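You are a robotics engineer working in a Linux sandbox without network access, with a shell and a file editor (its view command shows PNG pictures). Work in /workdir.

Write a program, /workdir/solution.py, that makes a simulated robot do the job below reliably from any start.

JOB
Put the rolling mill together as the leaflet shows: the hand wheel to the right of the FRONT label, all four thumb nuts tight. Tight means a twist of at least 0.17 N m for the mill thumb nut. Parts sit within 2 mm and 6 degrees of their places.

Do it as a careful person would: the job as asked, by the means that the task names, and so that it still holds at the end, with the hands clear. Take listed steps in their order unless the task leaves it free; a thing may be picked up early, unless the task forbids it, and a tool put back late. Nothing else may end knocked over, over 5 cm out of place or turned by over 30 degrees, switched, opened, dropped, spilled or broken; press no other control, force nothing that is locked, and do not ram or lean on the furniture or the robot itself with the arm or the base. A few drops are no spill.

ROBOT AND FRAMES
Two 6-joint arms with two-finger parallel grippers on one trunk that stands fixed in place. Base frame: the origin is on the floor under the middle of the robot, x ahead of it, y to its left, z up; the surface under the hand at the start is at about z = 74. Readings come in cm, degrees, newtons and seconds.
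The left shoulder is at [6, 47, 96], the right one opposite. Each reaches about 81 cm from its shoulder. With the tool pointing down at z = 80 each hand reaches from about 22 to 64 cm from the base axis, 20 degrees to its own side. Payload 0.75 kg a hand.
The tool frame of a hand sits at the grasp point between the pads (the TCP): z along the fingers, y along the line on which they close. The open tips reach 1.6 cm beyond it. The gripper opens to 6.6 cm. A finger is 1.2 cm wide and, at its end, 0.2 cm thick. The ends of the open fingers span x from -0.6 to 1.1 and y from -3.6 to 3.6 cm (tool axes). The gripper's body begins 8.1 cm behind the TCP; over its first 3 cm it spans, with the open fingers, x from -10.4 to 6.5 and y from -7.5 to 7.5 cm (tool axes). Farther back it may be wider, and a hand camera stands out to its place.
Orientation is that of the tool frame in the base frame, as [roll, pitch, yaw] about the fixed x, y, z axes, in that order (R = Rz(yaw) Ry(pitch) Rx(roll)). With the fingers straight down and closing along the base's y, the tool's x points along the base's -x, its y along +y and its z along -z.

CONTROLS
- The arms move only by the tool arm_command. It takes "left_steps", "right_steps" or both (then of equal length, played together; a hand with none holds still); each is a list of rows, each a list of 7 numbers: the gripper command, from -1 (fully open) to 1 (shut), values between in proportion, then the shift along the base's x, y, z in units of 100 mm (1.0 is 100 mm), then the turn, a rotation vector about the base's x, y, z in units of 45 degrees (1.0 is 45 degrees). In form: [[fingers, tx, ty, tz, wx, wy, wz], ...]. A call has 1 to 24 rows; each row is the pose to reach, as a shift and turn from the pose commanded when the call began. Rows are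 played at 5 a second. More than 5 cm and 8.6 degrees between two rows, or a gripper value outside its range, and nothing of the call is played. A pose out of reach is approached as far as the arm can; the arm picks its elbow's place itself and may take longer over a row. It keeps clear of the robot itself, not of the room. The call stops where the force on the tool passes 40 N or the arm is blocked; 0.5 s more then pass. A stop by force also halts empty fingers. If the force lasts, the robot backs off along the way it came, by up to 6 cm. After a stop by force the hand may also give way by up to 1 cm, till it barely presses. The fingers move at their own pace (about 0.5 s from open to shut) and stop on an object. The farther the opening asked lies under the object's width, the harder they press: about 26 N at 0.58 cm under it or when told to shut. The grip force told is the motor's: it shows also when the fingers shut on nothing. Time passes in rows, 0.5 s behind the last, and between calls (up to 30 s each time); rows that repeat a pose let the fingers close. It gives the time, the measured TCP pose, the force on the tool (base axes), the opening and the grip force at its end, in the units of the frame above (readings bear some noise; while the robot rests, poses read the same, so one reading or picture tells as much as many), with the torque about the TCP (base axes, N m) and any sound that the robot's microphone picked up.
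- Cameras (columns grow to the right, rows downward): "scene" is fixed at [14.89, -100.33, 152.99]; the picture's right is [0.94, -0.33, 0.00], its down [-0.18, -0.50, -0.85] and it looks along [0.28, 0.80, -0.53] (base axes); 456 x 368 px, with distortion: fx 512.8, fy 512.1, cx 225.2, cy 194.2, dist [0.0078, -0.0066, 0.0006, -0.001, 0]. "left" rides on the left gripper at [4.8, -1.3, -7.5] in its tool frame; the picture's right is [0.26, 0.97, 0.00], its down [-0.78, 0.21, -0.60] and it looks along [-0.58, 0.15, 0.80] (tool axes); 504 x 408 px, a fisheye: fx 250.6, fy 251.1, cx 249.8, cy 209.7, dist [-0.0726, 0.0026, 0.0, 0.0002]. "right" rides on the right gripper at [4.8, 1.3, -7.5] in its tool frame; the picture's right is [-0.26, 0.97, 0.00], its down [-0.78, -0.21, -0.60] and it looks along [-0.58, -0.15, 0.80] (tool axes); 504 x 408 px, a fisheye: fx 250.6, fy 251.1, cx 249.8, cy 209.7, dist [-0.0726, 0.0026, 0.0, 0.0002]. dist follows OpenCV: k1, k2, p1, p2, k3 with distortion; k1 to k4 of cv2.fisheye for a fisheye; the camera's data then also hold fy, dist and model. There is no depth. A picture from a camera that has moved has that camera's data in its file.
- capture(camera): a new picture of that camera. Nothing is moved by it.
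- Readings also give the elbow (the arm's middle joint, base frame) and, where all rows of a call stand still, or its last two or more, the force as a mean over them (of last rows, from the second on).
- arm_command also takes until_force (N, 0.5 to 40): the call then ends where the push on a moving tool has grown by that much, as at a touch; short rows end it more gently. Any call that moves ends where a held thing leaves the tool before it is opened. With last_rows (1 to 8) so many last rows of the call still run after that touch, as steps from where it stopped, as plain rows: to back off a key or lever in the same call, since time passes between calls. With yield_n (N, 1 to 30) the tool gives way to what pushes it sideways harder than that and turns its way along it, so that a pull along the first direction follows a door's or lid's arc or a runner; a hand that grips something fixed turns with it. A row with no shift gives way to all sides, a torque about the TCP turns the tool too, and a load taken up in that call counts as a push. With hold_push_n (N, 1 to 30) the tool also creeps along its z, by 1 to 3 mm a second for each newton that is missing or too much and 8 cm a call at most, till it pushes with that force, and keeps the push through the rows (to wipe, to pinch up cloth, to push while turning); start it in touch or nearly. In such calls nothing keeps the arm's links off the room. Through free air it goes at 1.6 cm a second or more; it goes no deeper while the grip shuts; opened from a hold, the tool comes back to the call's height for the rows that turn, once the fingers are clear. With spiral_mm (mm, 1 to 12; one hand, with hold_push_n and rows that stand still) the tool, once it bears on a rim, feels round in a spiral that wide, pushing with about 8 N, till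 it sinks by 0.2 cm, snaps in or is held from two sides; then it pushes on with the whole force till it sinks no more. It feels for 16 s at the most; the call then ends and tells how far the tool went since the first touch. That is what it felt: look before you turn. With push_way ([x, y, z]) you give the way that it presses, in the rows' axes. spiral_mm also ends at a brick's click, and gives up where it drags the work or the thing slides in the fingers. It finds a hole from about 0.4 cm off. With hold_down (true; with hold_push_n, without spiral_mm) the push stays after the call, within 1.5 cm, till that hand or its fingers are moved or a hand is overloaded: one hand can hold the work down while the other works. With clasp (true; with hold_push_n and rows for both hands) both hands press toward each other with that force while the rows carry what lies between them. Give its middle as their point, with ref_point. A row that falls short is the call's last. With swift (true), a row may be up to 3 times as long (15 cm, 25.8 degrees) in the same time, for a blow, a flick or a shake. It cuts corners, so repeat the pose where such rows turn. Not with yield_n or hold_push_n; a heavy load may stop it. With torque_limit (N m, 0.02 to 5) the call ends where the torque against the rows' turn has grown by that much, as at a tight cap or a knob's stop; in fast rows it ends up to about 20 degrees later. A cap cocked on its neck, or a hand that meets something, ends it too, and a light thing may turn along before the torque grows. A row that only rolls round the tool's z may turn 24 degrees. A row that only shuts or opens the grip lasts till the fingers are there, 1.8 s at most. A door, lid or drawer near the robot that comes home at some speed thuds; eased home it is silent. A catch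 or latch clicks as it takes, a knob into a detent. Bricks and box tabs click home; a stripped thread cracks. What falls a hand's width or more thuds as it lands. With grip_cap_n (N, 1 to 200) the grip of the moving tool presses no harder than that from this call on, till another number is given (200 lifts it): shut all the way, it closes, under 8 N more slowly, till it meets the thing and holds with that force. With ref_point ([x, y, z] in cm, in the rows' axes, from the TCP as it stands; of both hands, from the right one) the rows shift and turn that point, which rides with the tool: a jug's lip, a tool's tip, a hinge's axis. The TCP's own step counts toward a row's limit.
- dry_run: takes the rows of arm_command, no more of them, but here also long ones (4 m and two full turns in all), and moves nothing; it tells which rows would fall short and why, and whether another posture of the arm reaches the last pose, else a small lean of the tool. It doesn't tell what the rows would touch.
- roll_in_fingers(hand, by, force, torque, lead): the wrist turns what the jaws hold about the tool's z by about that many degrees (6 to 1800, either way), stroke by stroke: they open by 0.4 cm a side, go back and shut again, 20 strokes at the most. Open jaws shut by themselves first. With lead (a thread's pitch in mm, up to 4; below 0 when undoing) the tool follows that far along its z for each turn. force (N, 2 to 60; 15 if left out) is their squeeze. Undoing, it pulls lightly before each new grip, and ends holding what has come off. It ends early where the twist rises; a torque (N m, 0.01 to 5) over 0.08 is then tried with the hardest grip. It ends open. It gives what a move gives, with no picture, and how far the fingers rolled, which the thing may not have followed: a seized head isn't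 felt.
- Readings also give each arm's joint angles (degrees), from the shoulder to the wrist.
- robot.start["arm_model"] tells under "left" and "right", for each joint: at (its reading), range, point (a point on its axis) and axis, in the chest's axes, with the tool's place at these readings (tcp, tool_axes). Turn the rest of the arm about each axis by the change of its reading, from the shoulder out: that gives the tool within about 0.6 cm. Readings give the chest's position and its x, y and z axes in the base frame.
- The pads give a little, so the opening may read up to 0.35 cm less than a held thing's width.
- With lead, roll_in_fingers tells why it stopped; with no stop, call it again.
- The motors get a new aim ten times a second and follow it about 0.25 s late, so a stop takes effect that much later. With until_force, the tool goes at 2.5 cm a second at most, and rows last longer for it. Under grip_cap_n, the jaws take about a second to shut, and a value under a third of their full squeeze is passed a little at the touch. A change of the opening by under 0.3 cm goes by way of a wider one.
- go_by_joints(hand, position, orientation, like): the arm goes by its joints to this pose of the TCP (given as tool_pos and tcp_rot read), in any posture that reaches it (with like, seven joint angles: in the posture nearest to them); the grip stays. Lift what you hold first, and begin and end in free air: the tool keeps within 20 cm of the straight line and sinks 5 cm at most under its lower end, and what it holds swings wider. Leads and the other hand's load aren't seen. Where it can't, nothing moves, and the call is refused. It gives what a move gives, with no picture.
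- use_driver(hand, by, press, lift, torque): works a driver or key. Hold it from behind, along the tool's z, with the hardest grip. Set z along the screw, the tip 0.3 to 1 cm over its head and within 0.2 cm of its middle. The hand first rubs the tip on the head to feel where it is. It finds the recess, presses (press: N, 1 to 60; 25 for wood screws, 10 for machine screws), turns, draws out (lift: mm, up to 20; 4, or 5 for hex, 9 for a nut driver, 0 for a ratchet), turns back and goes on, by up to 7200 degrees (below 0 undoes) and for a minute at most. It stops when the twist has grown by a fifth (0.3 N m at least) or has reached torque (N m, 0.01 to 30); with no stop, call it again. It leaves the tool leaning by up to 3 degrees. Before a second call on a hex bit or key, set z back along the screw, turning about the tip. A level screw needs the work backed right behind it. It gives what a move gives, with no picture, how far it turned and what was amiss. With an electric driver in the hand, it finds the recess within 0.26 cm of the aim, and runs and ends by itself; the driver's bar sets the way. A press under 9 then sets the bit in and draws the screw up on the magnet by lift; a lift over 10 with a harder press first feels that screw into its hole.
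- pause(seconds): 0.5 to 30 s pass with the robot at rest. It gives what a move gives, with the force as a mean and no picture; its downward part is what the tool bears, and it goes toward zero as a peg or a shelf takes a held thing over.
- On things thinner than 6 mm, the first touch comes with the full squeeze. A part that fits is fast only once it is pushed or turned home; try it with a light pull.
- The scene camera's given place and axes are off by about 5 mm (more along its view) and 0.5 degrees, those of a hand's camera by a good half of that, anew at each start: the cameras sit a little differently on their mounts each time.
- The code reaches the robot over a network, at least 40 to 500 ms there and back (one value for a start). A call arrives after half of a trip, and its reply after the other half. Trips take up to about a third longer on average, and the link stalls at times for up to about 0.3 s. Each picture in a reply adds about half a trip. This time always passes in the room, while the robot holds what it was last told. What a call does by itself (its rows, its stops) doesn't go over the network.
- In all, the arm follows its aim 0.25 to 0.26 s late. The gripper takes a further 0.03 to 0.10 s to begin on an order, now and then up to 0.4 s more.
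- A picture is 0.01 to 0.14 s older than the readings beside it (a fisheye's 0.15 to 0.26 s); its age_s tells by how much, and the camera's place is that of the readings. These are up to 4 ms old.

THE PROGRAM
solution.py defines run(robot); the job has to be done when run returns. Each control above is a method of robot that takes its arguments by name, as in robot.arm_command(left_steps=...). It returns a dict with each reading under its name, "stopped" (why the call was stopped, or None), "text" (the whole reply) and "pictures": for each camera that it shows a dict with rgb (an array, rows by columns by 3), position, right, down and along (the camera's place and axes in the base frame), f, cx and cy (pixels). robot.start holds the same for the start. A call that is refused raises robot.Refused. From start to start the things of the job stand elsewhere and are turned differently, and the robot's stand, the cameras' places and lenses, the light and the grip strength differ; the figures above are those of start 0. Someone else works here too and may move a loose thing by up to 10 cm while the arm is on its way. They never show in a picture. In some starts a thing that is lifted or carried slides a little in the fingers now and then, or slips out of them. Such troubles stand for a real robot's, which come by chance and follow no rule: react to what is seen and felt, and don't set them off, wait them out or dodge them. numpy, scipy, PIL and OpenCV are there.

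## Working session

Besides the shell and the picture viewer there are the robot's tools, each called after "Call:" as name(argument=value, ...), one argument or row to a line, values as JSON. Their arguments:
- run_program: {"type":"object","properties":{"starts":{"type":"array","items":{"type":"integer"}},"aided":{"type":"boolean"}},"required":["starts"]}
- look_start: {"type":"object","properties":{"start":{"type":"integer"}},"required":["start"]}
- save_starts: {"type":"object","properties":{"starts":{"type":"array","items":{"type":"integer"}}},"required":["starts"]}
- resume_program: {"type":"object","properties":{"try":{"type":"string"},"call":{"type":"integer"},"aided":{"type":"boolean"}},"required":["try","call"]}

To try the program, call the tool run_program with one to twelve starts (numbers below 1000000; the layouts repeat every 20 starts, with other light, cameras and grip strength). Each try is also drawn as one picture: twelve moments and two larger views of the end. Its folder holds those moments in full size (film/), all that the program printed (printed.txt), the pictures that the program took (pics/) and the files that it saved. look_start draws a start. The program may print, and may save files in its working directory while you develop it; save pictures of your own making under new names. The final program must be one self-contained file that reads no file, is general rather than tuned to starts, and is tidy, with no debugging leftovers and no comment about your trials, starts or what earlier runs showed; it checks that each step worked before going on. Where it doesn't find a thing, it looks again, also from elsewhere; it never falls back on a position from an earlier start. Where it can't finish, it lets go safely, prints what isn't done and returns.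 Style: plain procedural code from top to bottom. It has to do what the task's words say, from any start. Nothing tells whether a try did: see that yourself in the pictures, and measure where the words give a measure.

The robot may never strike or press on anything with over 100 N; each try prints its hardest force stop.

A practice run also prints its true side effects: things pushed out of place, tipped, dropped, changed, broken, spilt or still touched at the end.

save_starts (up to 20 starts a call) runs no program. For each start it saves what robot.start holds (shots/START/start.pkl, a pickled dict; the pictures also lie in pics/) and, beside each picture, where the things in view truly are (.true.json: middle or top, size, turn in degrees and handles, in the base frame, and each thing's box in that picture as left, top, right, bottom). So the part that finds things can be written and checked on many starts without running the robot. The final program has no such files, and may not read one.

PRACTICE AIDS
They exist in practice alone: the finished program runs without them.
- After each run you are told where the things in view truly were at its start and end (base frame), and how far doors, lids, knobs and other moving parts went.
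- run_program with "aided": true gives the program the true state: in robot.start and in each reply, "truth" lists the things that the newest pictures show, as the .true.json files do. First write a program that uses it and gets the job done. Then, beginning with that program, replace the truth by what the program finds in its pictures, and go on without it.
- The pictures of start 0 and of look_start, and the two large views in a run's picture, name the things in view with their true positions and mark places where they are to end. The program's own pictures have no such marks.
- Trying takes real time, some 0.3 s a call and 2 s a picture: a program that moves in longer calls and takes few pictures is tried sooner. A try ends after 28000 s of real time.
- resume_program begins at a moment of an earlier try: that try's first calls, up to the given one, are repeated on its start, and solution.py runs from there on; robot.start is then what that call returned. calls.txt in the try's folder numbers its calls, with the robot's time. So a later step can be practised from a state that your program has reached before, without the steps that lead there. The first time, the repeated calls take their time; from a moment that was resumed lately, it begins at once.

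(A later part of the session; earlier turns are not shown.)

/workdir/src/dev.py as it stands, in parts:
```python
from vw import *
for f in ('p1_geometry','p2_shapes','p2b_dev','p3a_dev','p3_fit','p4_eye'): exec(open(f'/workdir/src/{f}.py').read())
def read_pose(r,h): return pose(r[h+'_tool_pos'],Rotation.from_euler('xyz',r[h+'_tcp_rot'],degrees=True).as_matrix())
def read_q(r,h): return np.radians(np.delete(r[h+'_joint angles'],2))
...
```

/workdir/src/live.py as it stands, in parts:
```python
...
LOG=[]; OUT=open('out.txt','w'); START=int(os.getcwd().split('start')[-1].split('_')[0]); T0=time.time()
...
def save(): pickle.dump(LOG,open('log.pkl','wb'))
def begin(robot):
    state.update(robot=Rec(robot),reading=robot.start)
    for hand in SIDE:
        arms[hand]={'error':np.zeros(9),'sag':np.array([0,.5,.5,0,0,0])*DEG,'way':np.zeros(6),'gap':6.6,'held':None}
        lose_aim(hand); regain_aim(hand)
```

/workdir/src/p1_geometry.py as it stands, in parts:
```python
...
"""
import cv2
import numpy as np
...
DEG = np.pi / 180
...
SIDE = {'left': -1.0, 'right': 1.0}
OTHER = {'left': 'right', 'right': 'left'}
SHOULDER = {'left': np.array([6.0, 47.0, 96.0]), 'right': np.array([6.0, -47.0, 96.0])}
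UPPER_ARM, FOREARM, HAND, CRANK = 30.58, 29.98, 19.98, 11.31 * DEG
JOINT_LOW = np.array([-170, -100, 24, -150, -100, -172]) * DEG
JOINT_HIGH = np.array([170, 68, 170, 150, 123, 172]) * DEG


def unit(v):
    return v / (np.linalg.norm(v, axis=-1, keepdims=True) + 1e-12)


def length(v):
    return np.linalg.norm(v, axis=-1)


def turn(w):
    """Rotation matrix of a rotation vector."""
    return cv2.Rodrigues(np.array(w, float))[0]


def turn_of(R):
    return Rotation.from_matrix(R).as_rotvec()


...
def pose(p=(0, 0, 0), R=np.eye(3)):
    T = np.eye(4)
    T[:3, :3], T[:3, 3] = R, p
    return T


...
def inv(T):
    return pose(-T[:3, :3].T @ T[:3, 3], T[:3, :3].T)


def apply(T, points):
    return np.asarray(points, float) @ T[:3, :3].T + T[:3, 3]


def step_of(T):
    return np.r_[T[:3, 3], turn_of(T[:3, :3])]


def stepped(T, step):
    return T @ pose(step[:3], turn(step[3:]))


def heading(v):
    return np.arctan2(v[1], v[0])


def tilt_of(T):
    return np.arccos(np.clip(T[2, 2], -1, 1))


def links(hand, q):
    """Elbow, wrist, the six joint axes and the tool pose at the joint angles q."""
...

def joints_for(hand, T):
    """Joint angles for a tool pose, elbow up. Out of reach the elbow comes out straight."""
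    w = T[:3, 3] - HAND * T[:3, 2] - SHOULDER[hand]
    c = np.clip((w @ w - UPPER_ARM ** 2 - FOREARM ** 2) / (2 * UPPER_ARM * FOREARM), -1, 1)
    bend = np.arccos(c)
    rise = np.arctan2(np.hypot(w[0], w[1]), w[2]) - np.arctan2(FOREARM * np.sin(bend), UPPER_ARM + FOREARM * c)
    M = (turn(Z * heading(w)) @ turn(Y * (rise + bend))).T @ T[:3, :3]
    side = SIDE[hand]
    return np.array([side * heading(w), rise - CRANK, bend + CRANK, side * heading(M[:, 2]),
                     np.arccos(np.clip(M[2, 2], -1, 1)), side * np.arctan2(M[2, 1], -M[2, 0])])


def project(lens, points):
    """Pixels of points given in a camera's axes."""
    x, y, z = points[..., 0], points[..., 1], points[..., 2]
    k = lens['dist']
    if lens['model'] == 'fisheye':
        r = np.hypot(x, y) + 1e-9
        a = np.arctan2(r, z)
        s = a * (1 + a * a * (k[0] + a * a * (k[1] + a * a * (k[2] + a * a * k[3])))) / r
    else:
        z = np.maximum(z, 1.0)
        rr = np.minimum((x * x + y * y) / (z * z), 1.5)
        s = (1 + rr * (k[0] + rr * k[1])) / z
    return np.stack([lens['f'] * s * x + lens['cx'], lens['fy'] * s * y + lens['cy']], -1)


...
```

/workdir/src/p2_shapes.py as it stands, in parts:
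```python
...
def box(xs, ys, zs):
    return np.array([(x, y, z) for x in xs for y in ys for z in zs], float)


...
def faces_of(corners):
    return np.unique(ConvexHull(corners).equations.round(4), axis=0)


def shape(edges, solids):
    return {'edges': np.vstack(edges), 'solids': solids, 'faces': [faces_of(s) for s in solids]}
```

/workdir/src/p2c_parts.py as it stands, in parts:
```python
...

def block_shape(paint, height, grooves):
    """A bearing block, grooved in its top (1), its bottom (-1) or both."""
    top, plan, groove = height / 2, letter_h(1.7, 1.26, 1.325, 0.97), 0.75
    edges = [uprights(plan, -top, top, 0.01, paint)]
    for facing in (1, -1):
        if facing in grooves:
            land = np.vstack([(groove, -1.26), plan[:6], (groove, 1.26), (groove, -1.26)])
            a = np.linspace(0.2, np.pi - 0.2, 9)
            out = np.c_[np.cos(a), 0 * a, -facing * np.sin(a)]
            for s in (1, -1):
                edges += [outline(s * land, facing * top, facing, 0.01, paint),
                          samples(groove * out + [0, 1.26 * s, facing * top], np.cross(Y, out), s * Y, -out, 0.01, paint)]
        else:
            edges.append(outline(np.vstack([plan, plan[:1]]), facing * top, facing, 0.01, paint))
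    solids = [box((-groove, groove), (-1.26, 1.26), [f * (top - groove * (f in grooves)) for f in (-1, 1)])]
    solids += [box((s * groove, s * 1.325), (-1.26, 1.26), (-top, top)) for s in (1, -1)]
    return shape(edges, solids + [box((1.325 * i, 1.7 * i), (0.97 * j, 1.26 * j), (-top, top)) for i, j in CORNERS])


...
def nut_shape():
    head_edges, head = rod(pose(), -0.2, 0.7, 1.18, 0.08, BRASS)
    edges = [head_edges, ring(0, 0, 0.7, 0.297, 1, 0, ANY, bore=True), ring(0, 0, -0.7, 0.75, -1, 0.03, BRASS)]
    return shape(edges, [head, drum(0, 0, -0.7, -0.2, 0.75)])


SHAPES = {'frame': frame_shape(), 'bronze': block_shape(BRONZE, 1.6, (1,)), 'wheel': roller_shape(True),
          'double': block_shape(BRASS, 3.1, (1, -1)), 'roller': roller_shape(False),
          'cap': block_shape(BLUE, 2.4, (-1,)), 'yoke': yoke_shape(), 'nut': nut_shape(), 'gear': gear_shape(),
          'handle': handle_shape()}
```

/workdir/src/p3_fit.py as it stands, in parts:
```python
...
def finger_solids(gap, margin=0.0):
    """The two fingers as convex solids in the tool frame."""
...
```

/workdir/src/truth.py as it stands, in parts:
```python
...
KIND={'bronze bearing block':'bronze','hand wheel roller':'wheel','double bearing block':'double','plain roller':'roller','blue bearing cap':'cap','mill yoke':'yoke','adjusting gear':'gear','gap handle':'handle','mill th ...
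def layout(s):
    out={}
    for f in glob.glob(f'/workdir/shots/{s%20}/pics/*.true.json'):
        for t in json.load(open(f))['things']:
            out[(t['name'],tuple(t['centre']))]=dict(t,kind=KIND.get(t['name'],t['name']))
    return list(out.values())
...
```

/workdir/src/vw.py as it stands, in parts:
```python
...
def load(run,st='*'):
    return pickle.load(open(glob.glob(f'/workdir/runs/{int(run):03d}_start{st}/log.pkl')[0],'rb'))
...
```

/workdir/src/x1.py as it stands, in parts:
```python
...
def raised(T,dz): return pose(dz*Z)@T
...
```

View /workdir/v/a.png

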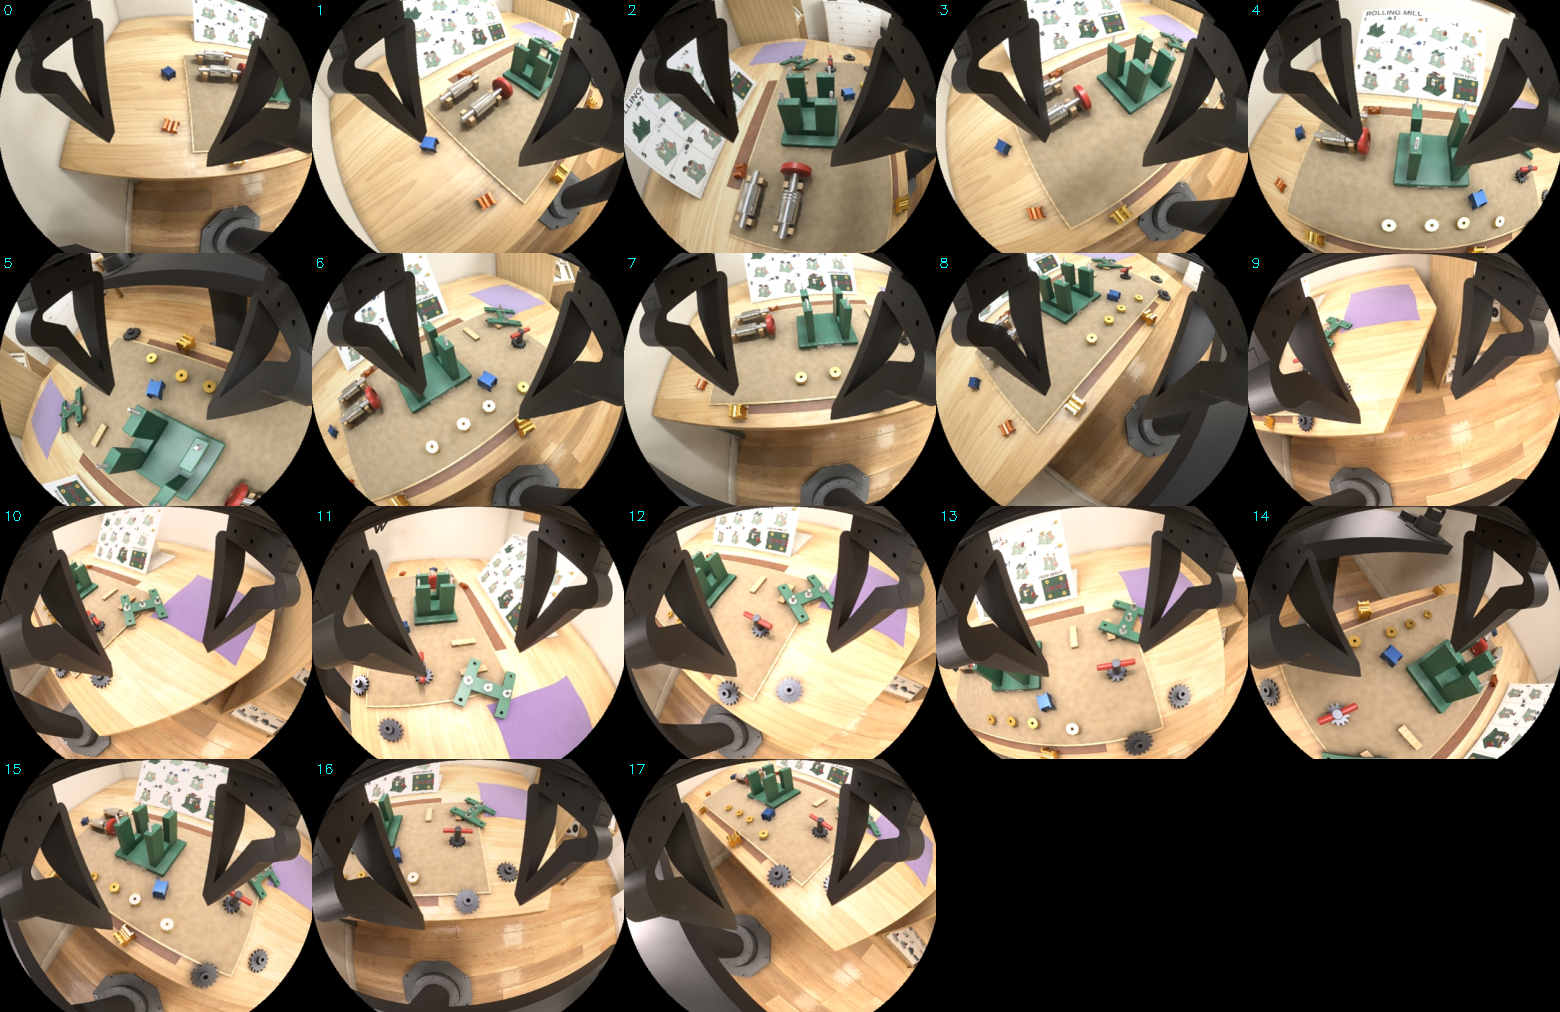

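```bash
cd /workdir && grep -A1 TRY runs/013_start19/out.txt | cut -c1-200; cut -c1-170 runs/013_start39/out.txt | head -40; cd src; python -c "
from truth import *
for s in (1,10,18):
  print([t for t in layout(s) if t['tilt']>60])
import json,glob
for f in glob.glob('/workdir/shots/*/pics/*.true.json'):
  for t in json.load(open(f))['things']:
    if t['name'] not in KIND or t['name']=='mill frame': print(f[15:],t)
" | head -12
```

```text
[44 61s] TRY (0, 0) [-0.12  1.9  -0.28  2.5  -0.3   2.5  -0.7   0.7  -0.84  1.5 ]
[45 62s] sight 0.46 0.60 rel [  0.08  -4.15  11.22  -1.34  -0.46 179.42] ([49.0, 13.8, 86.1], 90.0, 1)
--
[75 105s] TRY (0.15, 0) [ 0.32 -0.2   0.21  0.5  -0.11  1.2  -0.44 -0.2  -0.52  1.3  -0.68 -0.2 ]
[76 106s] sight 0.47 0.59 rel [  0.08  -4.15  11.38  -1.27  -1.11 179.7 ] ([49.0, 13.8, 86.4], 90.0, 1)
--
[97 124s] TRY (0, 0.15) [-0.08 -1.5  -0.45  1.1  -0.52 -1.3  -0.82  3.1 ]
[98 125s] sight 0.48 0.60 rel [   0.11   -4.08   11.27    0.75   -0.21 -179.9 ] ([49.0, 13.9, 86.2], 90.0, 1)
--
[125 163s] TRY (-0.15, 0) [ 0.16  1.    0.09  1.6  -0.07  1.9  -0.13  0.5  -0.13  6.4  -0.14  5.4 ]
[126 164s] sight 0.51 0.58 rel [ -0.24  -4.58  11.95   0.16   1.2  179.6 ] ([48.6, 13.4, 86.9], 89.0, 2)
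--
[137 184s] TRY (0, -0.15) [ 0.09 -2.6  -0.04  2.1  -0.09  8.1  -0.83  0.5  -1.04  0.6 ]
[138 185s] sight 0.47 0.60 rel [   0.07   -4.16   11.      0.64    0.4  -179.77] ([49.0, 13.8, 86.0], 90.0, 1)
--
[159 215s] TRY (0.15, 0.15) [-0.21 -2.7  -0.2  -1.9  -0.18  0.2  -0.47  0.1  -0.81  2.1 ]
[160 216s] sight 0.56 0.57 rel [   0.18   -4.08   11.25    1.33    0.22 -179.87] ([49.0, 13.8, 86.2], 90.0, 1)
--
[181 245s] TRY (-0.15, 0.15) [ 0.24  0.5   0.03  3.4  -0.15  2.6  -0.64  2.1  -0.68  1.  ]
[182 246s] sight 0.57 0.58 rel [  0.12  -4.08  11.32  -1.15   0.32 179.93] ([49.0, 13.9, 86.3], 90.0, 1)
[20 25s] cal 5 5 1.6346910351711623 [-0.    0.03  0.6   3.61  0.19  1.33] [-0.   0.   0.3] [48.07 16.93 74.8  -0.02]
[20 25s] CHECKPOINT cal
[22 28s] nut found 0.56 [33.93 23.24 75.61 -0.43 -0.61 -1.58] [35.0, 24.0, 75.5] 0
[25 30s] grip 2 2.27 33.0 [-0.16 -0.11  0.02 -0.1  -0.49 -0.12]
[27 33s] held 0.56 2.27 [ 0.05 -0.17  0.22  0.73  1.03  0.  ] [34.05 23.1  80.8   0.2   0.18 -1.5 ] ([35.1, 23.8, 80.5], -90.0, 1)
[29 37s] sight 0.49 0.53 rel [-4.39  4.42 14.79  0.12 -0.35 -0.  ] ([44.7, 22.4, 89.4], -90.0, 1)
[42 47s] settled 0 [-0.01 -0.09  2.79 -0.29 -0.1   0.04] F [9.7, -6.1, -2.0] [0.04, -0.05, -0.11] 2.27 50.0
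[43 48s] sight 0.51 0.50 rel [-4.24  4.07 13.99 -0.31 -0.18 -0.15] ([44.8, 22.1, 88.6], -90.0, 1)
[44 49s] settled 2 [-0.03  0.01  2.37 -0.09 -0.06  0.19] F [1.3, -1.3, 3.2] [-0.01, 0.13, -0.06] 2.27 51.3
[45 50s] sink 2.2 [ 0.05  0.01  2.19  0.12 -0.09 -0.2 ] F [-6.1, 4.7, 1.0] [0.1, 0.06, 0.06] 2.27 52.1
[46 51s] sink 1.9 [ 0.01 -0.02  1.86  0.01  0.09 -0.18] F [0.5, -0.2, 4.0] [0.15, 0.08, -0.06] 2.27 52.9
[47 53s] sink 1.6 [-0.04 -0.01  1.65  0.08  0.17 -0.07] F [2.0, -1.8, 6.4] [0.13, 0.13, -0.05] 2.27 53.6
[48 63s] felt [-0.03 -0.01  1.63  0.14  0.06  0.54] F [-1.9, 1.0, 6.6] [-0.07, -0.04, 0.1] 2.27 59.0
[49 64s] sight 0.55 0.52 rel [-4.32  4.2  12.85  0.64  0.52  0.73] ([44.7, 22.2, 87.5], -90.0, 0)
[49 64s] CHECKPOINT nut
[51 70s] stroke 0 -164 [   0.22   -0.05    1.56    0.82   -1.39 -165.99] F [-4.6, 2.2, 4.7] [-0.25, -0.08, 0.1] 2.3 62.7
[52 71s] ([44.7, 22.2, 87.4], 103.0, 0)
[56 84s] stroke 1 -164 [  -0.08    0.03    1.15   -0.38   -0.2  -166.43] F [-0.7, 0.3, 2.3] [0.02, -0.1, 0.08] 2.25 73.1
[57 85s] ([44.7, 22.2, 87.4], 128.0, 0)
[61 96s] stroke 2 -164 [  -0.01   -0.      0.79   -0.24   -0.55 -166.08] F [-3.0, 0.9, 2.4] [-0.11, -0.08, 0.08] 2.24 82.8
[62 97s] ([44.7, 22.2, 87.3], 164.0, 0)
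[66 109s] stroke 3 -164 [  -0.02    0.02    0.44   -0.     -0.5  -166.64] F [-1.1, 0.5, 0.3] [-0.09, 0.0, 0.14] 2.24 93.1
[67 110s] ([44.7, 22.2, 87.2], -160.0, 0)
[71 120s] stroke 4 -164 [  -0.16    0.06    0.05   -0.29   -0.   -166.33] F [-2.8, 1.2, 3.8] [-0.14, -0.09, 0.1] 2.04 103.0
[72 121s] ([44.7, 22.2, 87.1], -123.0, 0)
[76 133s] stroke 5 -164 [  -0.01    0.02   -0.28    0.01   -0.44 -166.28] F [0.8, -0.9, 3.6] [0.01, -0.1, 0.09] 1.98 113.5
[77 134s] ([44.7, 22.2, 87.0], -87.0, 0)
[81 142s] stroke 6 -164 [   0.06    0.15   -0.65   -0.11   -0.36 -166.06] F [-0.9, 0.1, 1.7] [-0.03, -0.07, 0.07] 0.0 124.5
[82 143s] ([41.8, 24.1, 87.0], 176.0, 0)
[86 153s] stroke 7 -164 [  -0.1     0.26   -1.1    -0.29   -0.09 -166.12] F [-2.2, 0.3, 0.5] [-0.02, -0.02, 0.05] 0.0 135.7
[87 154s] ([41.0, 24.1, 86.9], 105.0, 0)
[91 161s] stroke 8 -164 [  -0.05    0.21   -1.48   -0.33   -0.21 -166.19] F [-0.7, 0.0, 1.7] [0.06, 0.0, 0.11] 0.0 146.6
[92 162s] ([40.7, 24.1, 86.9], 106.0, 0)
[96 170s] stroke 9 -164 [  -0.      0.16   -1.83    0.03   -0.52 -166.34] F [-1.1, 1.0, 1.7] [0.06, -0.05, 0.01] 0.0 157.8
[97 171s] ([40.5, 24.0, 86.9], 107.0, 0)
[101 181s] stroke 10 -164 [  -0.06    0.24   -2.17   -0.17   -0.22 -166.03] F [-0.9, -0.8, 1.9] [-0.06, 0.02, 0.07] 0.0 169.1
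[102 182s] ([40.2, 24.0, 86.9], 109.0, 0)
[106 193s] stroke 11 -164 [  -0.05    0.25   -2.52   -0.15   -0.22 -166.2 ] F [-2.5, 1.8, 1.7] [-0.08, -0.1, 0.12] 0.0 179.8
[107 194s] ([40.0, 24.0, 86.9], 110.0, 0)
[111 205s] stroke 12 -164 [  -0.05    0.22   -2.9     0.     -0.27 -166.36] F [-1.2, 1.4, 2.4] [-0.08, -0.07, 0.09] 0.0 191.0
[{'name': 'double bearing block', 'centre': [70.0, 18.2, 75.2], 'size': [2.5, 3.4, 3.1], 'yaw': -169.0, 'tilt': 90, 'foot_top_z': [74.0, 76.5], 'box': [198, 248, 217, 269], 'kind': 'double'}]
[{'name': 'double bearing block', 'centre': [31.5, 15.3, 75.2], 'size': [2.5, 3.4, 3.1], 'yaw': 171.0, 'tilt': 90, 'foot_top_z': [74.0, 76.5], 'box': [104, -34, 157, 8], 'kind': 'double'}]
[{'name': 'double bearing block', 'centre': [45.5, 36.1, 75.2], 'size': [2.5, 3.4, 3.1], 'yaw': 64.0, 'tilt': 90, 'foot_top_z': [74.0, 76.5], 'box': [255, 145, 283, 175], 'kind': 'double'}]
11/pics/000_scene.true.json {'name': 'mill frame', 'centre': [49.0, 3.0, 81.1], 'size': [15.0, 12.5, 12.7], 'yaw': -90.0, 'tilt': 0, 'foot_top_z': [74.8, 87.5], 'box': [224, 168, 286, 242]}
11/pics/000_right.true.json {'name': 'mill frame', 'centre': [49.0, 3.0, 81.1], 'size': [15.0, 12.5, 12.7], 'yaw': -90.0, 'tilt': 0, 'foot_top_z': [74.8, 87.5], 'box': [311, 120, 415, 252]}
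11/pics/000_left.true.json {'name': 'mill frame', 'centre': [49.0, 3.0, 81.1], 'size': [15.0, 12.5, 12.7], 'yaw': -90.0, 'tilt': 0, 'foot_top_z': [74.8, 87.5], 'box': [55, 99, 171, 199]}
```

```bash
cd /workdir/src && python - <<'E'
import re
s=open('p1_geometry.py').read()
a=s.index('def joints_for'); b=s.index('def project')
s=s[:a]+'''def joints_for(hand, T):
    """Joint angles, elbow up, for a tool pose or an array of them. Out of reach the elbow comes out almost straight."""
    w = T[..., :3, 3] - HAND * T[..., :3, 2] - SHOULDER[hand]
    c = np.clip((length(w) ** 2 - UPPER_ARM ** 2 - FOREARM ** 2) / (2 * UPPER_ARM * FOREARM), -1, 0.975)
    waist, bend = heading(w), np.arccos(c)
    rise = np.arctan2(length(w[..., :2]), w[..., 2]) - np.arctan2(FOREARM * np.sin(bend), UPPER_ARM + FOREARM * c)
    forearm = Rotation.from_euler('ZY', np.stack([waist, rise + bend], -1)).as_matrix()
    M = forearm.swapaxes(-1, -2) @ T[..., :3, :3]
    return np.stack([SIDE[hand] * waist, rise - CRANK, bend + CRANK, SIDE[hand] * heading(M[..., 2]),
                     tilt_of(M), SIDE[hand] * np.arctan2(M[..., 2, 1], -M[..., 2, 0])], -1)


'''+s[b:]
s=s.replace("return np.arctan2(v[1], v[0])","return np.arctan2(v[..., 1], v[..., 0])").replace("np.clip(T[2, 2], -1, 1)","np.clip(T[..., 2, 2], -1, 1)")
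s=s.replace("JOINT_LOW = np.array([-170, -100, 24, -150, -100, -172]) * DEG\nJOINT_HIGH = np.array([170, 68, 170, 150, 123, 172]) * DEG",
"JOINT_LOW = np.array([-100, -60, 32, -110, 18, -160]) * DEG\nJOINT_HIGH = np.array([100, 66, 150, 110, 118, 160]) * DEG")
s=s.replace('''def step_of(T):''','''def raised(T, height):
    return pose(height * Z) @ T


def step_of(T):''')
open('p1_geometry.py','w').write(s)
E
python - <<'E'
import pickle
d=pickle.load(open('/workdir/shots/0/start.pkl','rb'))
for j in d['arm_model']['left']['joints'] if 'joints' in d['arm_model']['left'] else d['arm_model']['left'].items(): print(j)
E
grep -n "68" /workdir/src/kin.py
```

```text
('at', [19.47, 10.76, 0.0, 84.27, 0.09, 86.23, 19.32])
('range', [[-175.0, 175.0], [-104.0, 70.0], [0.0, 0.0], [2.0, 178.0], [-175.0, 175.0], [-105.0, 126.0], [-175.0, 175.0]])
('point', [[6.0, 47.0, -4.8], [6.0, 47.0, 0.0], [6.0, 47.0, 0.0], [16.8, 43.18, 28.36], [35.58, 36.54, 26.61], [44.97, 33.22, 25.73], [44.75, 33.28, 15.26]])
('axis', [[0.0, 0.0, -1.0], [0.3333, 0.9428, 0.0], [0.0, 0.0, 0.0], [0.3333, 0.9428, 0.0], [-0.9392, 0.332, 0.0877], [0.3332, 0.9429, -0.0015], [0.0212, -0.0059, 0.9998]])
('slides', [False, False, False, False, False, False, False])
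('tcp', [44.56, 33.34, 5.76])
('tool_axes', [[-0.9998, 0.0016, 0.0204], [0.0017, 1.0, 0.0059], [-0.0204, 0.0059, -0.9998]])
```

```bash
cd /workdir/src
python - <<'E'
s=open('p1_geometry.py').read()
s=s.replace("[-100, -60, 32, -110, 18, -160]","[-100, -60, 30, -110, 14, -160]").replace("[100, 66, 150,","[100, 68.5, 150,")
open('p1_geometry.py','w').write(s)
s=open('p2c_parts.py').read()
a=s.index('def block_shape'); b=s.index('def rod')
t=s[a:b].replace('1.26','1.235').replace('1.7,','1.67,').replace('1.7 *','1.67 *').replace('1.325','1.3').replace('0.97','0.95').replace('0.75','0.735')
s=s[:a]+t+s[b:]
s=s.replace("BRONZE, 1.6,","BRONZE, 1.56,").replace("BRASS, 3.1,","BRASS, 3.06,").replace("BLUE, 2.4,","BLUE, 2.35,").replace("0.7, 1.18,","0.7, 1.2,").replace("0.297","0.302")
open('p2c_parts.py','w').write(s)
s=open('p2_shapes.py').read()
a=s.index('def shape(')
s=s[:a]+'''def cloud_of(solids):
    """Points spread over solids, for collision checks."""
    shares = np.linspace(0, 1, 13)[:, None, None, None]
    points = np.vstack([(shares * s + (1 - shares) * s[:, None]).reshape(-1, 3) for s in solids])
    points = points[np.argsort(-length(points))]
    return points[np.unique(np.round(points / 0.6), axis=0, return_index=True)[1]]


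def shape(edges, solids):
    return {'edges': np.vstack(edges), 'solids': solids, 'faces': [faces_of(s) for s in solids],
            'corners': np.vstack(solids), 'cloud': cloud_of(solids)}
'''
open('p2_shapes.py','w').write(s)
s=open('dev.py').read()
s=s.replace("for f in ('p1_geometry','p2_shapes','p2b_dev','p3a_dev','p3_fit','p4_eye'): exec(open(f'/workdir/src/{f}.py').read())",
"""import os,time
from truth import layout,KIND
def note(*a): print(*a)
for f in open('/workdir/src/order.txt').read().split():
    if f[0]=='p': exec(compile(open(f'/workdir/src/{f}.py').read(),f'/workdir/src/{f}.py','exec'))
cv2.setNumThreads(1)""").replace("def read_pose(r,h)","def rpose(r,h)")
open('dev.py','w').write(s)
E
cat > p5_motion.py <<'E'


# ---------------------------------------------------------------- moving the arms
# Joint angles are those of the motors. Poses are true ones, with each arm's own errors taken out.
# A joint comes to rest off its aim by a lag, which depends on the way it last went and is learnt on the go.

TIPS = np.array([0.37, 0.0, 1.4])
OPEN = 6.6
FIRST_LAGS = np.array([[0.3, 1.6, 1.1, 0.1, 0.1, 0.3], [-0.3, 0.2, 0.1, -0.1, 0.0, -0.3]]) * DEG
state = {}
arms = {}
parts = []


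class Trouble(Exception):
    """A step did not work."""


def read_pose(hand):
    reading = state['reading']
    return pose(reading[hand + '_tool_pos'], Rotation.from_euler('xyz', reading[hand + '_tcp_rot'], True).as_matrix())


def joints(hand):
    return joints_for(hand, read_pose(hand))


def tool_at(hand, q):
    return pose(arms[hand]['error'][6:]) @ forward(hand, q + arms[hand]['error'][:6])


def joints_at(hand, T):
    return joints_for(hand, pose(-arms[hand]['error'][6:]) @ T) - arms[hand]['error'][:6]


def tool(hand):
    return tool_at(hand, joints(hand))


def gap_of(hand):
    return state['reading'][hand + '_finger_gap']


def within_limits(q, spare=0.0):
    return np.all((q > JOINT_LOW + spare * DEG) & (q < JOINT_HIGH - spare * DEG), -1)


def hanging(hand, position, lean=0.0, spin=0.0):
    """A tool pose that points down, leaning away from the shoulder and spun about itself by so many degrees."""
    outward = turn(Z * heading(position - SHOULDER[hand]))
    return pose(position, outward @ turn(Y * (180 - lean) * DEG) @ turn(Z * spin * DEG))


def play(hand, aims, **options):
    """Sends joint aims, one a row. Tells whether all were played."""
    arm = arms[hand]
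    for first in range(0, len(aims), 24):
        start, batch = forward(hand, arm['aim']), np.clip(aims[first:first + 24], AIM_LOW, AIM_HIGH)
        rows = [[1 - 2 * arm['gap'] / OPEN, *(T - start)[:3, 3] / 10, *turn_of(T[:3, :3] @ start[:3, :3].T) / (45 * DEG)]
                for T in (forward(hand, q) for q in batch)]
        state['reading'] = state['robot'].arm_command(**{hand + '_steps': np.array(rows).tolist()}, **options)
        arm['aim'] = batch[-1]
        if state['reading']['stopped']:
            lose_aim(hand)
            return False
    return True


def lose_aim(hand):
    """Notes that the robot has changed the commanded pose by itself."""
    arms[hand].update(aim=joints(hand), sure=False)


def regain_aim(hand):
    """In free air, commands a known pose again."""
    arm = arms[hand]
    if not arm['sure']:
        aim = np.clip(joints(hand) - arm['lags'].mean(0), AIM_LOW, AIM_HIGH)
        T = forward(hand, aim)
        try:
            state['reading'] = state['robot'].go_by_joints(
                hand=hand, position=T[:3, 3].tolist(), like=np.insert(aim / DEG, 2, 0).tolist(),
                orientation=Rotation.from_matrix(T[:3, :3]).as_euler('xyz', True).tolist())
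        except state['robot'].Refused:
            return
        arm.update(aim=aim, sure=not state['reading']['stopped'])


def rows_between(hand, a, b, pace):
    """Joint aims from a to b that move the tool by at most pace a row."""
    count = 1
    while True:
        aims = np.linspace(a, b, count + 1)
        poses = [forward(hand, q) for q in aims]
        steps = np.array([step_of(inv(S) @ T) for S, T in zip(poses, poses[1:])])
        excess = max(length(steps[:, :3]).max() / pace, length(steps[:, 3:]).max() / (8.2 * DEG))
        if excess <= 1:
            return list(aims[1:])
        count = int(count * excess) + 1


def follow(hand, path, pace=4.0, free=True):
    """Moves through joint angles, aiming past each joint's lag. In free air the lags are learnt."""
    arm = arms[hand]
    back, ahead = arm['lags']
    last, aims = joints(hand), [arm['aim']]
    for q in path:
        way = np.sign(q - last) * (abs(q - last) > 0.02 * DEG)
        aim = q - 0.5 * (back * (1 - way) + ahead * (1 + way))
        aims += rows_between(hand, aims[-1], np.clip(aim, AIM_LOW, AIM_HIGH), pace)
        last = q
    while abs(aims[-1] - aims[-2])[:5].max() > 1.0 * DEG:
        aims.insert(-1, 0.4 * aims[-2] + 0.6 * aims[-1])
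    done = play(hand, aims[1:])
    if free and not done:
        raise Trouble('the arm was stopped on its way')
    if free:
        surprise = np.clip(joints(hand) - last, -0.6 * DEG, 0.6 * DEG)
        lags = arm['lags'] + surprise * (0.45 * abs(way) + 0.15 * np.array([-way, way]))
        width = FIRST_LAGS[0] - FIRST_LAGS[1]
        arm['lags'] = lags.mean(0) + np.outer([0.5, -0.5], np.clip(lags[0] - lags[1], 0.5 * width, 1.6 * width))
    return done


def line_of(hand, start, end, spacing=2.0):
    """Joint angles along the straight way between two tool poses."""
    step = step_of(inv(start) @ end)
    count = int(max(length(step[:3]) / spacing, length(step[3:]) / (8 * DEG))) + 1
    return [joints_at(hand, stepped(start, step * k / count)) for k in range(1, count + 1)]


def slide(hand, T, pace=2.5, free=True):
    return follow(hand, line_of(hand, tool(hand), T), pace, free)


def miss_of(hand, q, T, point):
    """The shift of a point on the tool and the turn that are missing to the pose T, and how the joints make them."""
    S = tool_at(hand, q)
    elbow, wrist, axes, _ = links(hand, q + arms[hand]['error'][:6])
    levers = apply(S, point) - np.array([SHOULDER[hand], SHOULDER[hand], elbow, wrist, wrist, wrist])
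    return (np.r_[apply(T, point) - apply(S, point), turn_of(T[:3, :3] @ S[:3, :3].T)],
            np.c_[np.cross(axes, levers), axes].T)


def trimmed(hand, q, T, point, moving=()):
    """Joint angles nearest to the pose T by the wrist and the given other joints, and what is still missing."""
    miss, rates = miss_of(hand, q, T, point)
    rates = rates * np.isin(np.arange(6), (*moving, 3, 4, 5))
    weights = 1 / np.array([0.02, 0.02, 0.15, DEG, DEG, 0.3 * DEG])
    step = np.linalg.lstsq(np.vstack([rates * weights[:, None], np.eye(6) / (15 * DEG)]),
                           np.r_[miss * weights, np.zeros(6)], rcond=None)[0]
    return q + step, miss - rates @ step


def settle(hand, T, point, across, height, tries=7):
    """Brings a point that rides with the tool to its place at T. The wrist sticks least and does what it can."""
    allowed = np.array([across, across, height, 1.3 * DEG, 1.3 * DEG, 0.8 * DEG])
    for _ in range(tries):
        if np.all(abs(miss_of(hand, joints(hand), T, point)[0]) < allowed):
            return
        for moving in ((), (0,), (1,), (0, 1), (0, 1, 2)):
            q, rest = trimmed(hand, joints(hand), T, point, moving)
            if np.all(abs(rest) < 0.85 * allowed):
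                break
        follow(hand, [q])


def set_gap(hand, gap, **options):
    arms[hand]['gap'] = gap
    return play(hand, [arms[hand]['aim']] * 2, **options)
E
python - <<'E'
s=open('p1_geometry.py').read()
s=s.replace("\n\n\ndef unit","\nAIM_LOW = np.array([-170, -100, 18, -170, 6, -172]) * DEG\nAIM_HIGH = np.array([170, 69.5, 170, 170, 124, 172]) * DEG\n\n\ndef unit",1)
open('p1_geometry.py','w').write(s)
E
cat > p6_room.py <<'E'


# ---------------------------------------------------------------- keeping clear of things

TABLE, BOARD = 74.0, 74.8


def hand_solids(gap):
    """Fingers, gripper body and camera, with a little to spare, in the tool frame."""
    return finger_solids(gap) + [box((-10.4, 6.5), (-7.5, 7.5), (-22, -8.1)), box((3.3, 6.8), (-3, 3), (-9, -6.2))]


@functools.cache
def hand_faces(gap):
    return [faces_of(s) for s in hand_solids(gap)]


def nearest(points, faces):
    """Roughly the least distance from points to convex solids, negative inside."""
    planes = np.vstack(faces).astype(np.float32)
    first = np.cumsum([0] + [len(f) for f in faces[:-1]])
    return np.maximum.reduceat(planes[:, :3] @ points.T.astype(np.float32) + planes[:, 3:], first).min(initial=9.0)


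def obstacles(without=None):
    """Points on everything that stands on the bench."""
    return np.vstack([apply(p['pose'], SHAPES[p['kind']]['cloud']) for p in parts if p is not without and not p['hand']])


def clearance(hand, q, gap, points):
    """Room between points and the hand and forearm at the joint angles q."""
    elbow, wrist, axes, T = links(hand, q + arms[hand]['error'][:6])
    points = points - arms[hand]['error'][6:]
    high = points[points[:, 2] > wrist[2] - 8]
    along = np.clip((high - elbow) @ unit(wrist - elbow), 0, FOREARM)
    forearm = length(high - elbow - np.outer(along, unit(wrist - elbow))).min(initial=13.0) - 4.0
    local = apply(inv(T), points)
    near = (local[:, 2] < 4) & (length(local[:, :2]) < np.where(local[:, 2] < -3.5, 16, 8))
    return min(forearm, nearest(local[near], hand_faces(round(gap, 1))))


def travel(hand, T):
    """Goes up, across as low as is clear, and down to the tool pose T."""
    start, points, load = tool(hand), obstacles(), arms[hand]['load']

    def clear(q):
        S = tool_at(hand, q)
        if load and nearest(apply(inv(S @ load['grip']), points), SHAPES[load['kind']]['faces']) < 2.0:
            return False
        return clearance(hand, q, OPEN, points) > 2.0 and S[2, 3] > BOARD + 5

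    for level in range(81, 103, 3):
        a, b = (raised(S, max(0, level - S[2, 3])) for S in (start, T))
        across = rows_between(hand, joints_at(hand, a), joints_at(hand, b), 2.5)
        if all(clear(q) for q in across[:-1]):
            break
    up, down = (line_of(hand, S, E, 3.5) if abs(S - E).max() > 0.1 else [] for S, E in ((start, a), (b, T)))
    follow(hand, up + across[-1:] + down)


def park(hand):
    T = hanging(hand, SHOULDER[hand] + [25, 3 * SIDE[hand], 3])
    if length((tool(hand) - T)[:3, 3]) > 4:
        travel(hand, T)
E
sed -i 's/^import cv2$/import functools\n\nimport cv2/' p1_geometry.py
sed -i "s/'sag':np.array(\[0,.5,.5,0,0,0\])\*DEG,'way':np.zeros(6),'gap':6.6,'held':None/'lags':FIRST_LAGS,'gap':6.6,'load':None/" live.py
echo "p1_geometry p2_shapes p2c_parts p3a_dev p3_fit p4_eye p5_motion p6_room x2" > order.txt
cat > x2.py <<'E'
from truth import layout,KIND
def brief(T): return np.r_[T[:3,3],turn_of(T[:3,:3])/DEG]
def true_pose(t):
    k=t['kind']; return pose(np.array(t['centre'])+(k=='wheel')*.9*Y,turn(Z*(t['yaw']+(0 if k in('gear','handle') else 90))*DEG))
def true_F(s): return np.array([t['centre'] for t in layout(s) if t['kind']=='roller'][0])-[8.7,21,3.1]
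E
cat > ../solution.py <<'E'
exec(open('/workdir/src/live.py').read())
SURVEY=[((36,43,96),-5,0),((51,42,96),0,-50),((59,27,97),15,-70),((46,27,95),-8,-20),((49,13,96),12,30),((52,9,95),25,-120),((40,8,95),0,0),((32,14,95),-10,40),((33,28,95),-12,-30)]
def run(robot):
  try:
    begin(robot); F=true_F(START)
    parts.append(dict(kind='frame',pose=pose(F),hand=None))
    for t in layout(START):
        if t['kind']!='frame': parts.append(dict(kind=t['kind'],pose=true_pose(t),hand=None))
    for h in SIDE: park(h)
    for h in SIDE:
        state['tag']='finger'
        for g in (1.3,3.3,6.6):
            set_gap(h,g); state['robot'].capture(camera=h)
        state['tag']='survey'
        for p,lean,spin in SURVEY:
            q=joints_at(h,hanging(h,np.array(p)*[1,-SIDE[h],1.],lean,spin*SIDE[h]))
            follow(h,[q]); state['robot'].capture(camera=h)
        mine=[p for p in parts[1:] if length(p['pose'][:3,3]-SHOULDER[h])<length(p['pose'][:3,3]-SHOULDER[OTHER[h]])]
        rng=np.random.default_rng(START)
        while mine:
            p=min(mine,key=lambda p:length(p['pose'][:3,3]-tool(h)[:3,3])); mine=[m for m in mine if m is not p]
            c=p['pose'][:3,3]; pts=obstacles()
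            for lean,spin,z in [(l,s,z) for z in (7,10,14) for l in (0,20,38) for s in rng.permutation([-70,-35,0,35,70])]:
                T=hanging(h,c+z*Z,lean,spin)@pose(-TIPS); q=joints_at(h,T)
                if within_limits(q) and clearance(h,q,6.6,pts)>2.5: break
            else: note('no view',p['kind'],c); continue
            travel(h,T); state['tag']=('close',p['kind'],c); state['robot'].capture(camera=h)
            m=miss_of(h,joints(h),T,TIPS)[0]; n=len(LOG)
            if len(mine)%3==0:
                T=raised(T,-1); slide(h,T); m2=miss_of(h,joints(h),T,TIPS)[0]; settle(h,T,TIPS,.06,.2); note('settle',len(LOG)-n-1,m[:3],m2[:3],miss_of(h,joints(h),T,TIPS)[0]*[1,1,1,57,57,57])
        note(arms[h]['lags'].ravel()/DEG)
        park(h)
  finally: save()
E
python -c "
from dev import *
print({k:len(v['cloud']) for k,v in SHAPES.items()})
arms['left']={'error':np.zeros(9)}
T=hanging('left',np.array([50,20,80.]),10,20); q=joints_for('left',T); print(abs(forward('left',q)-T).max(), joints_for('left',np.array([T]*3)).shape)
pts=apply(pose((54,3,74.8)),SHAPES['frame']['cloud']); clearance('left',q,4,pts); t=time.time(); print(clearance('left',q,4,pts),time.time()-t)
"
```

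```text
{'frame': 859, 'bronze': 82, 'wheel': 582, 'double': 167, 'roller': 299, 'cap': 132, 'yoke': 319, 'nut': 51, 'gear': 249, 'handle': 211}
7.105427357601002e-15 (3, 6)
1.7893038 0.0013248920440673828
```

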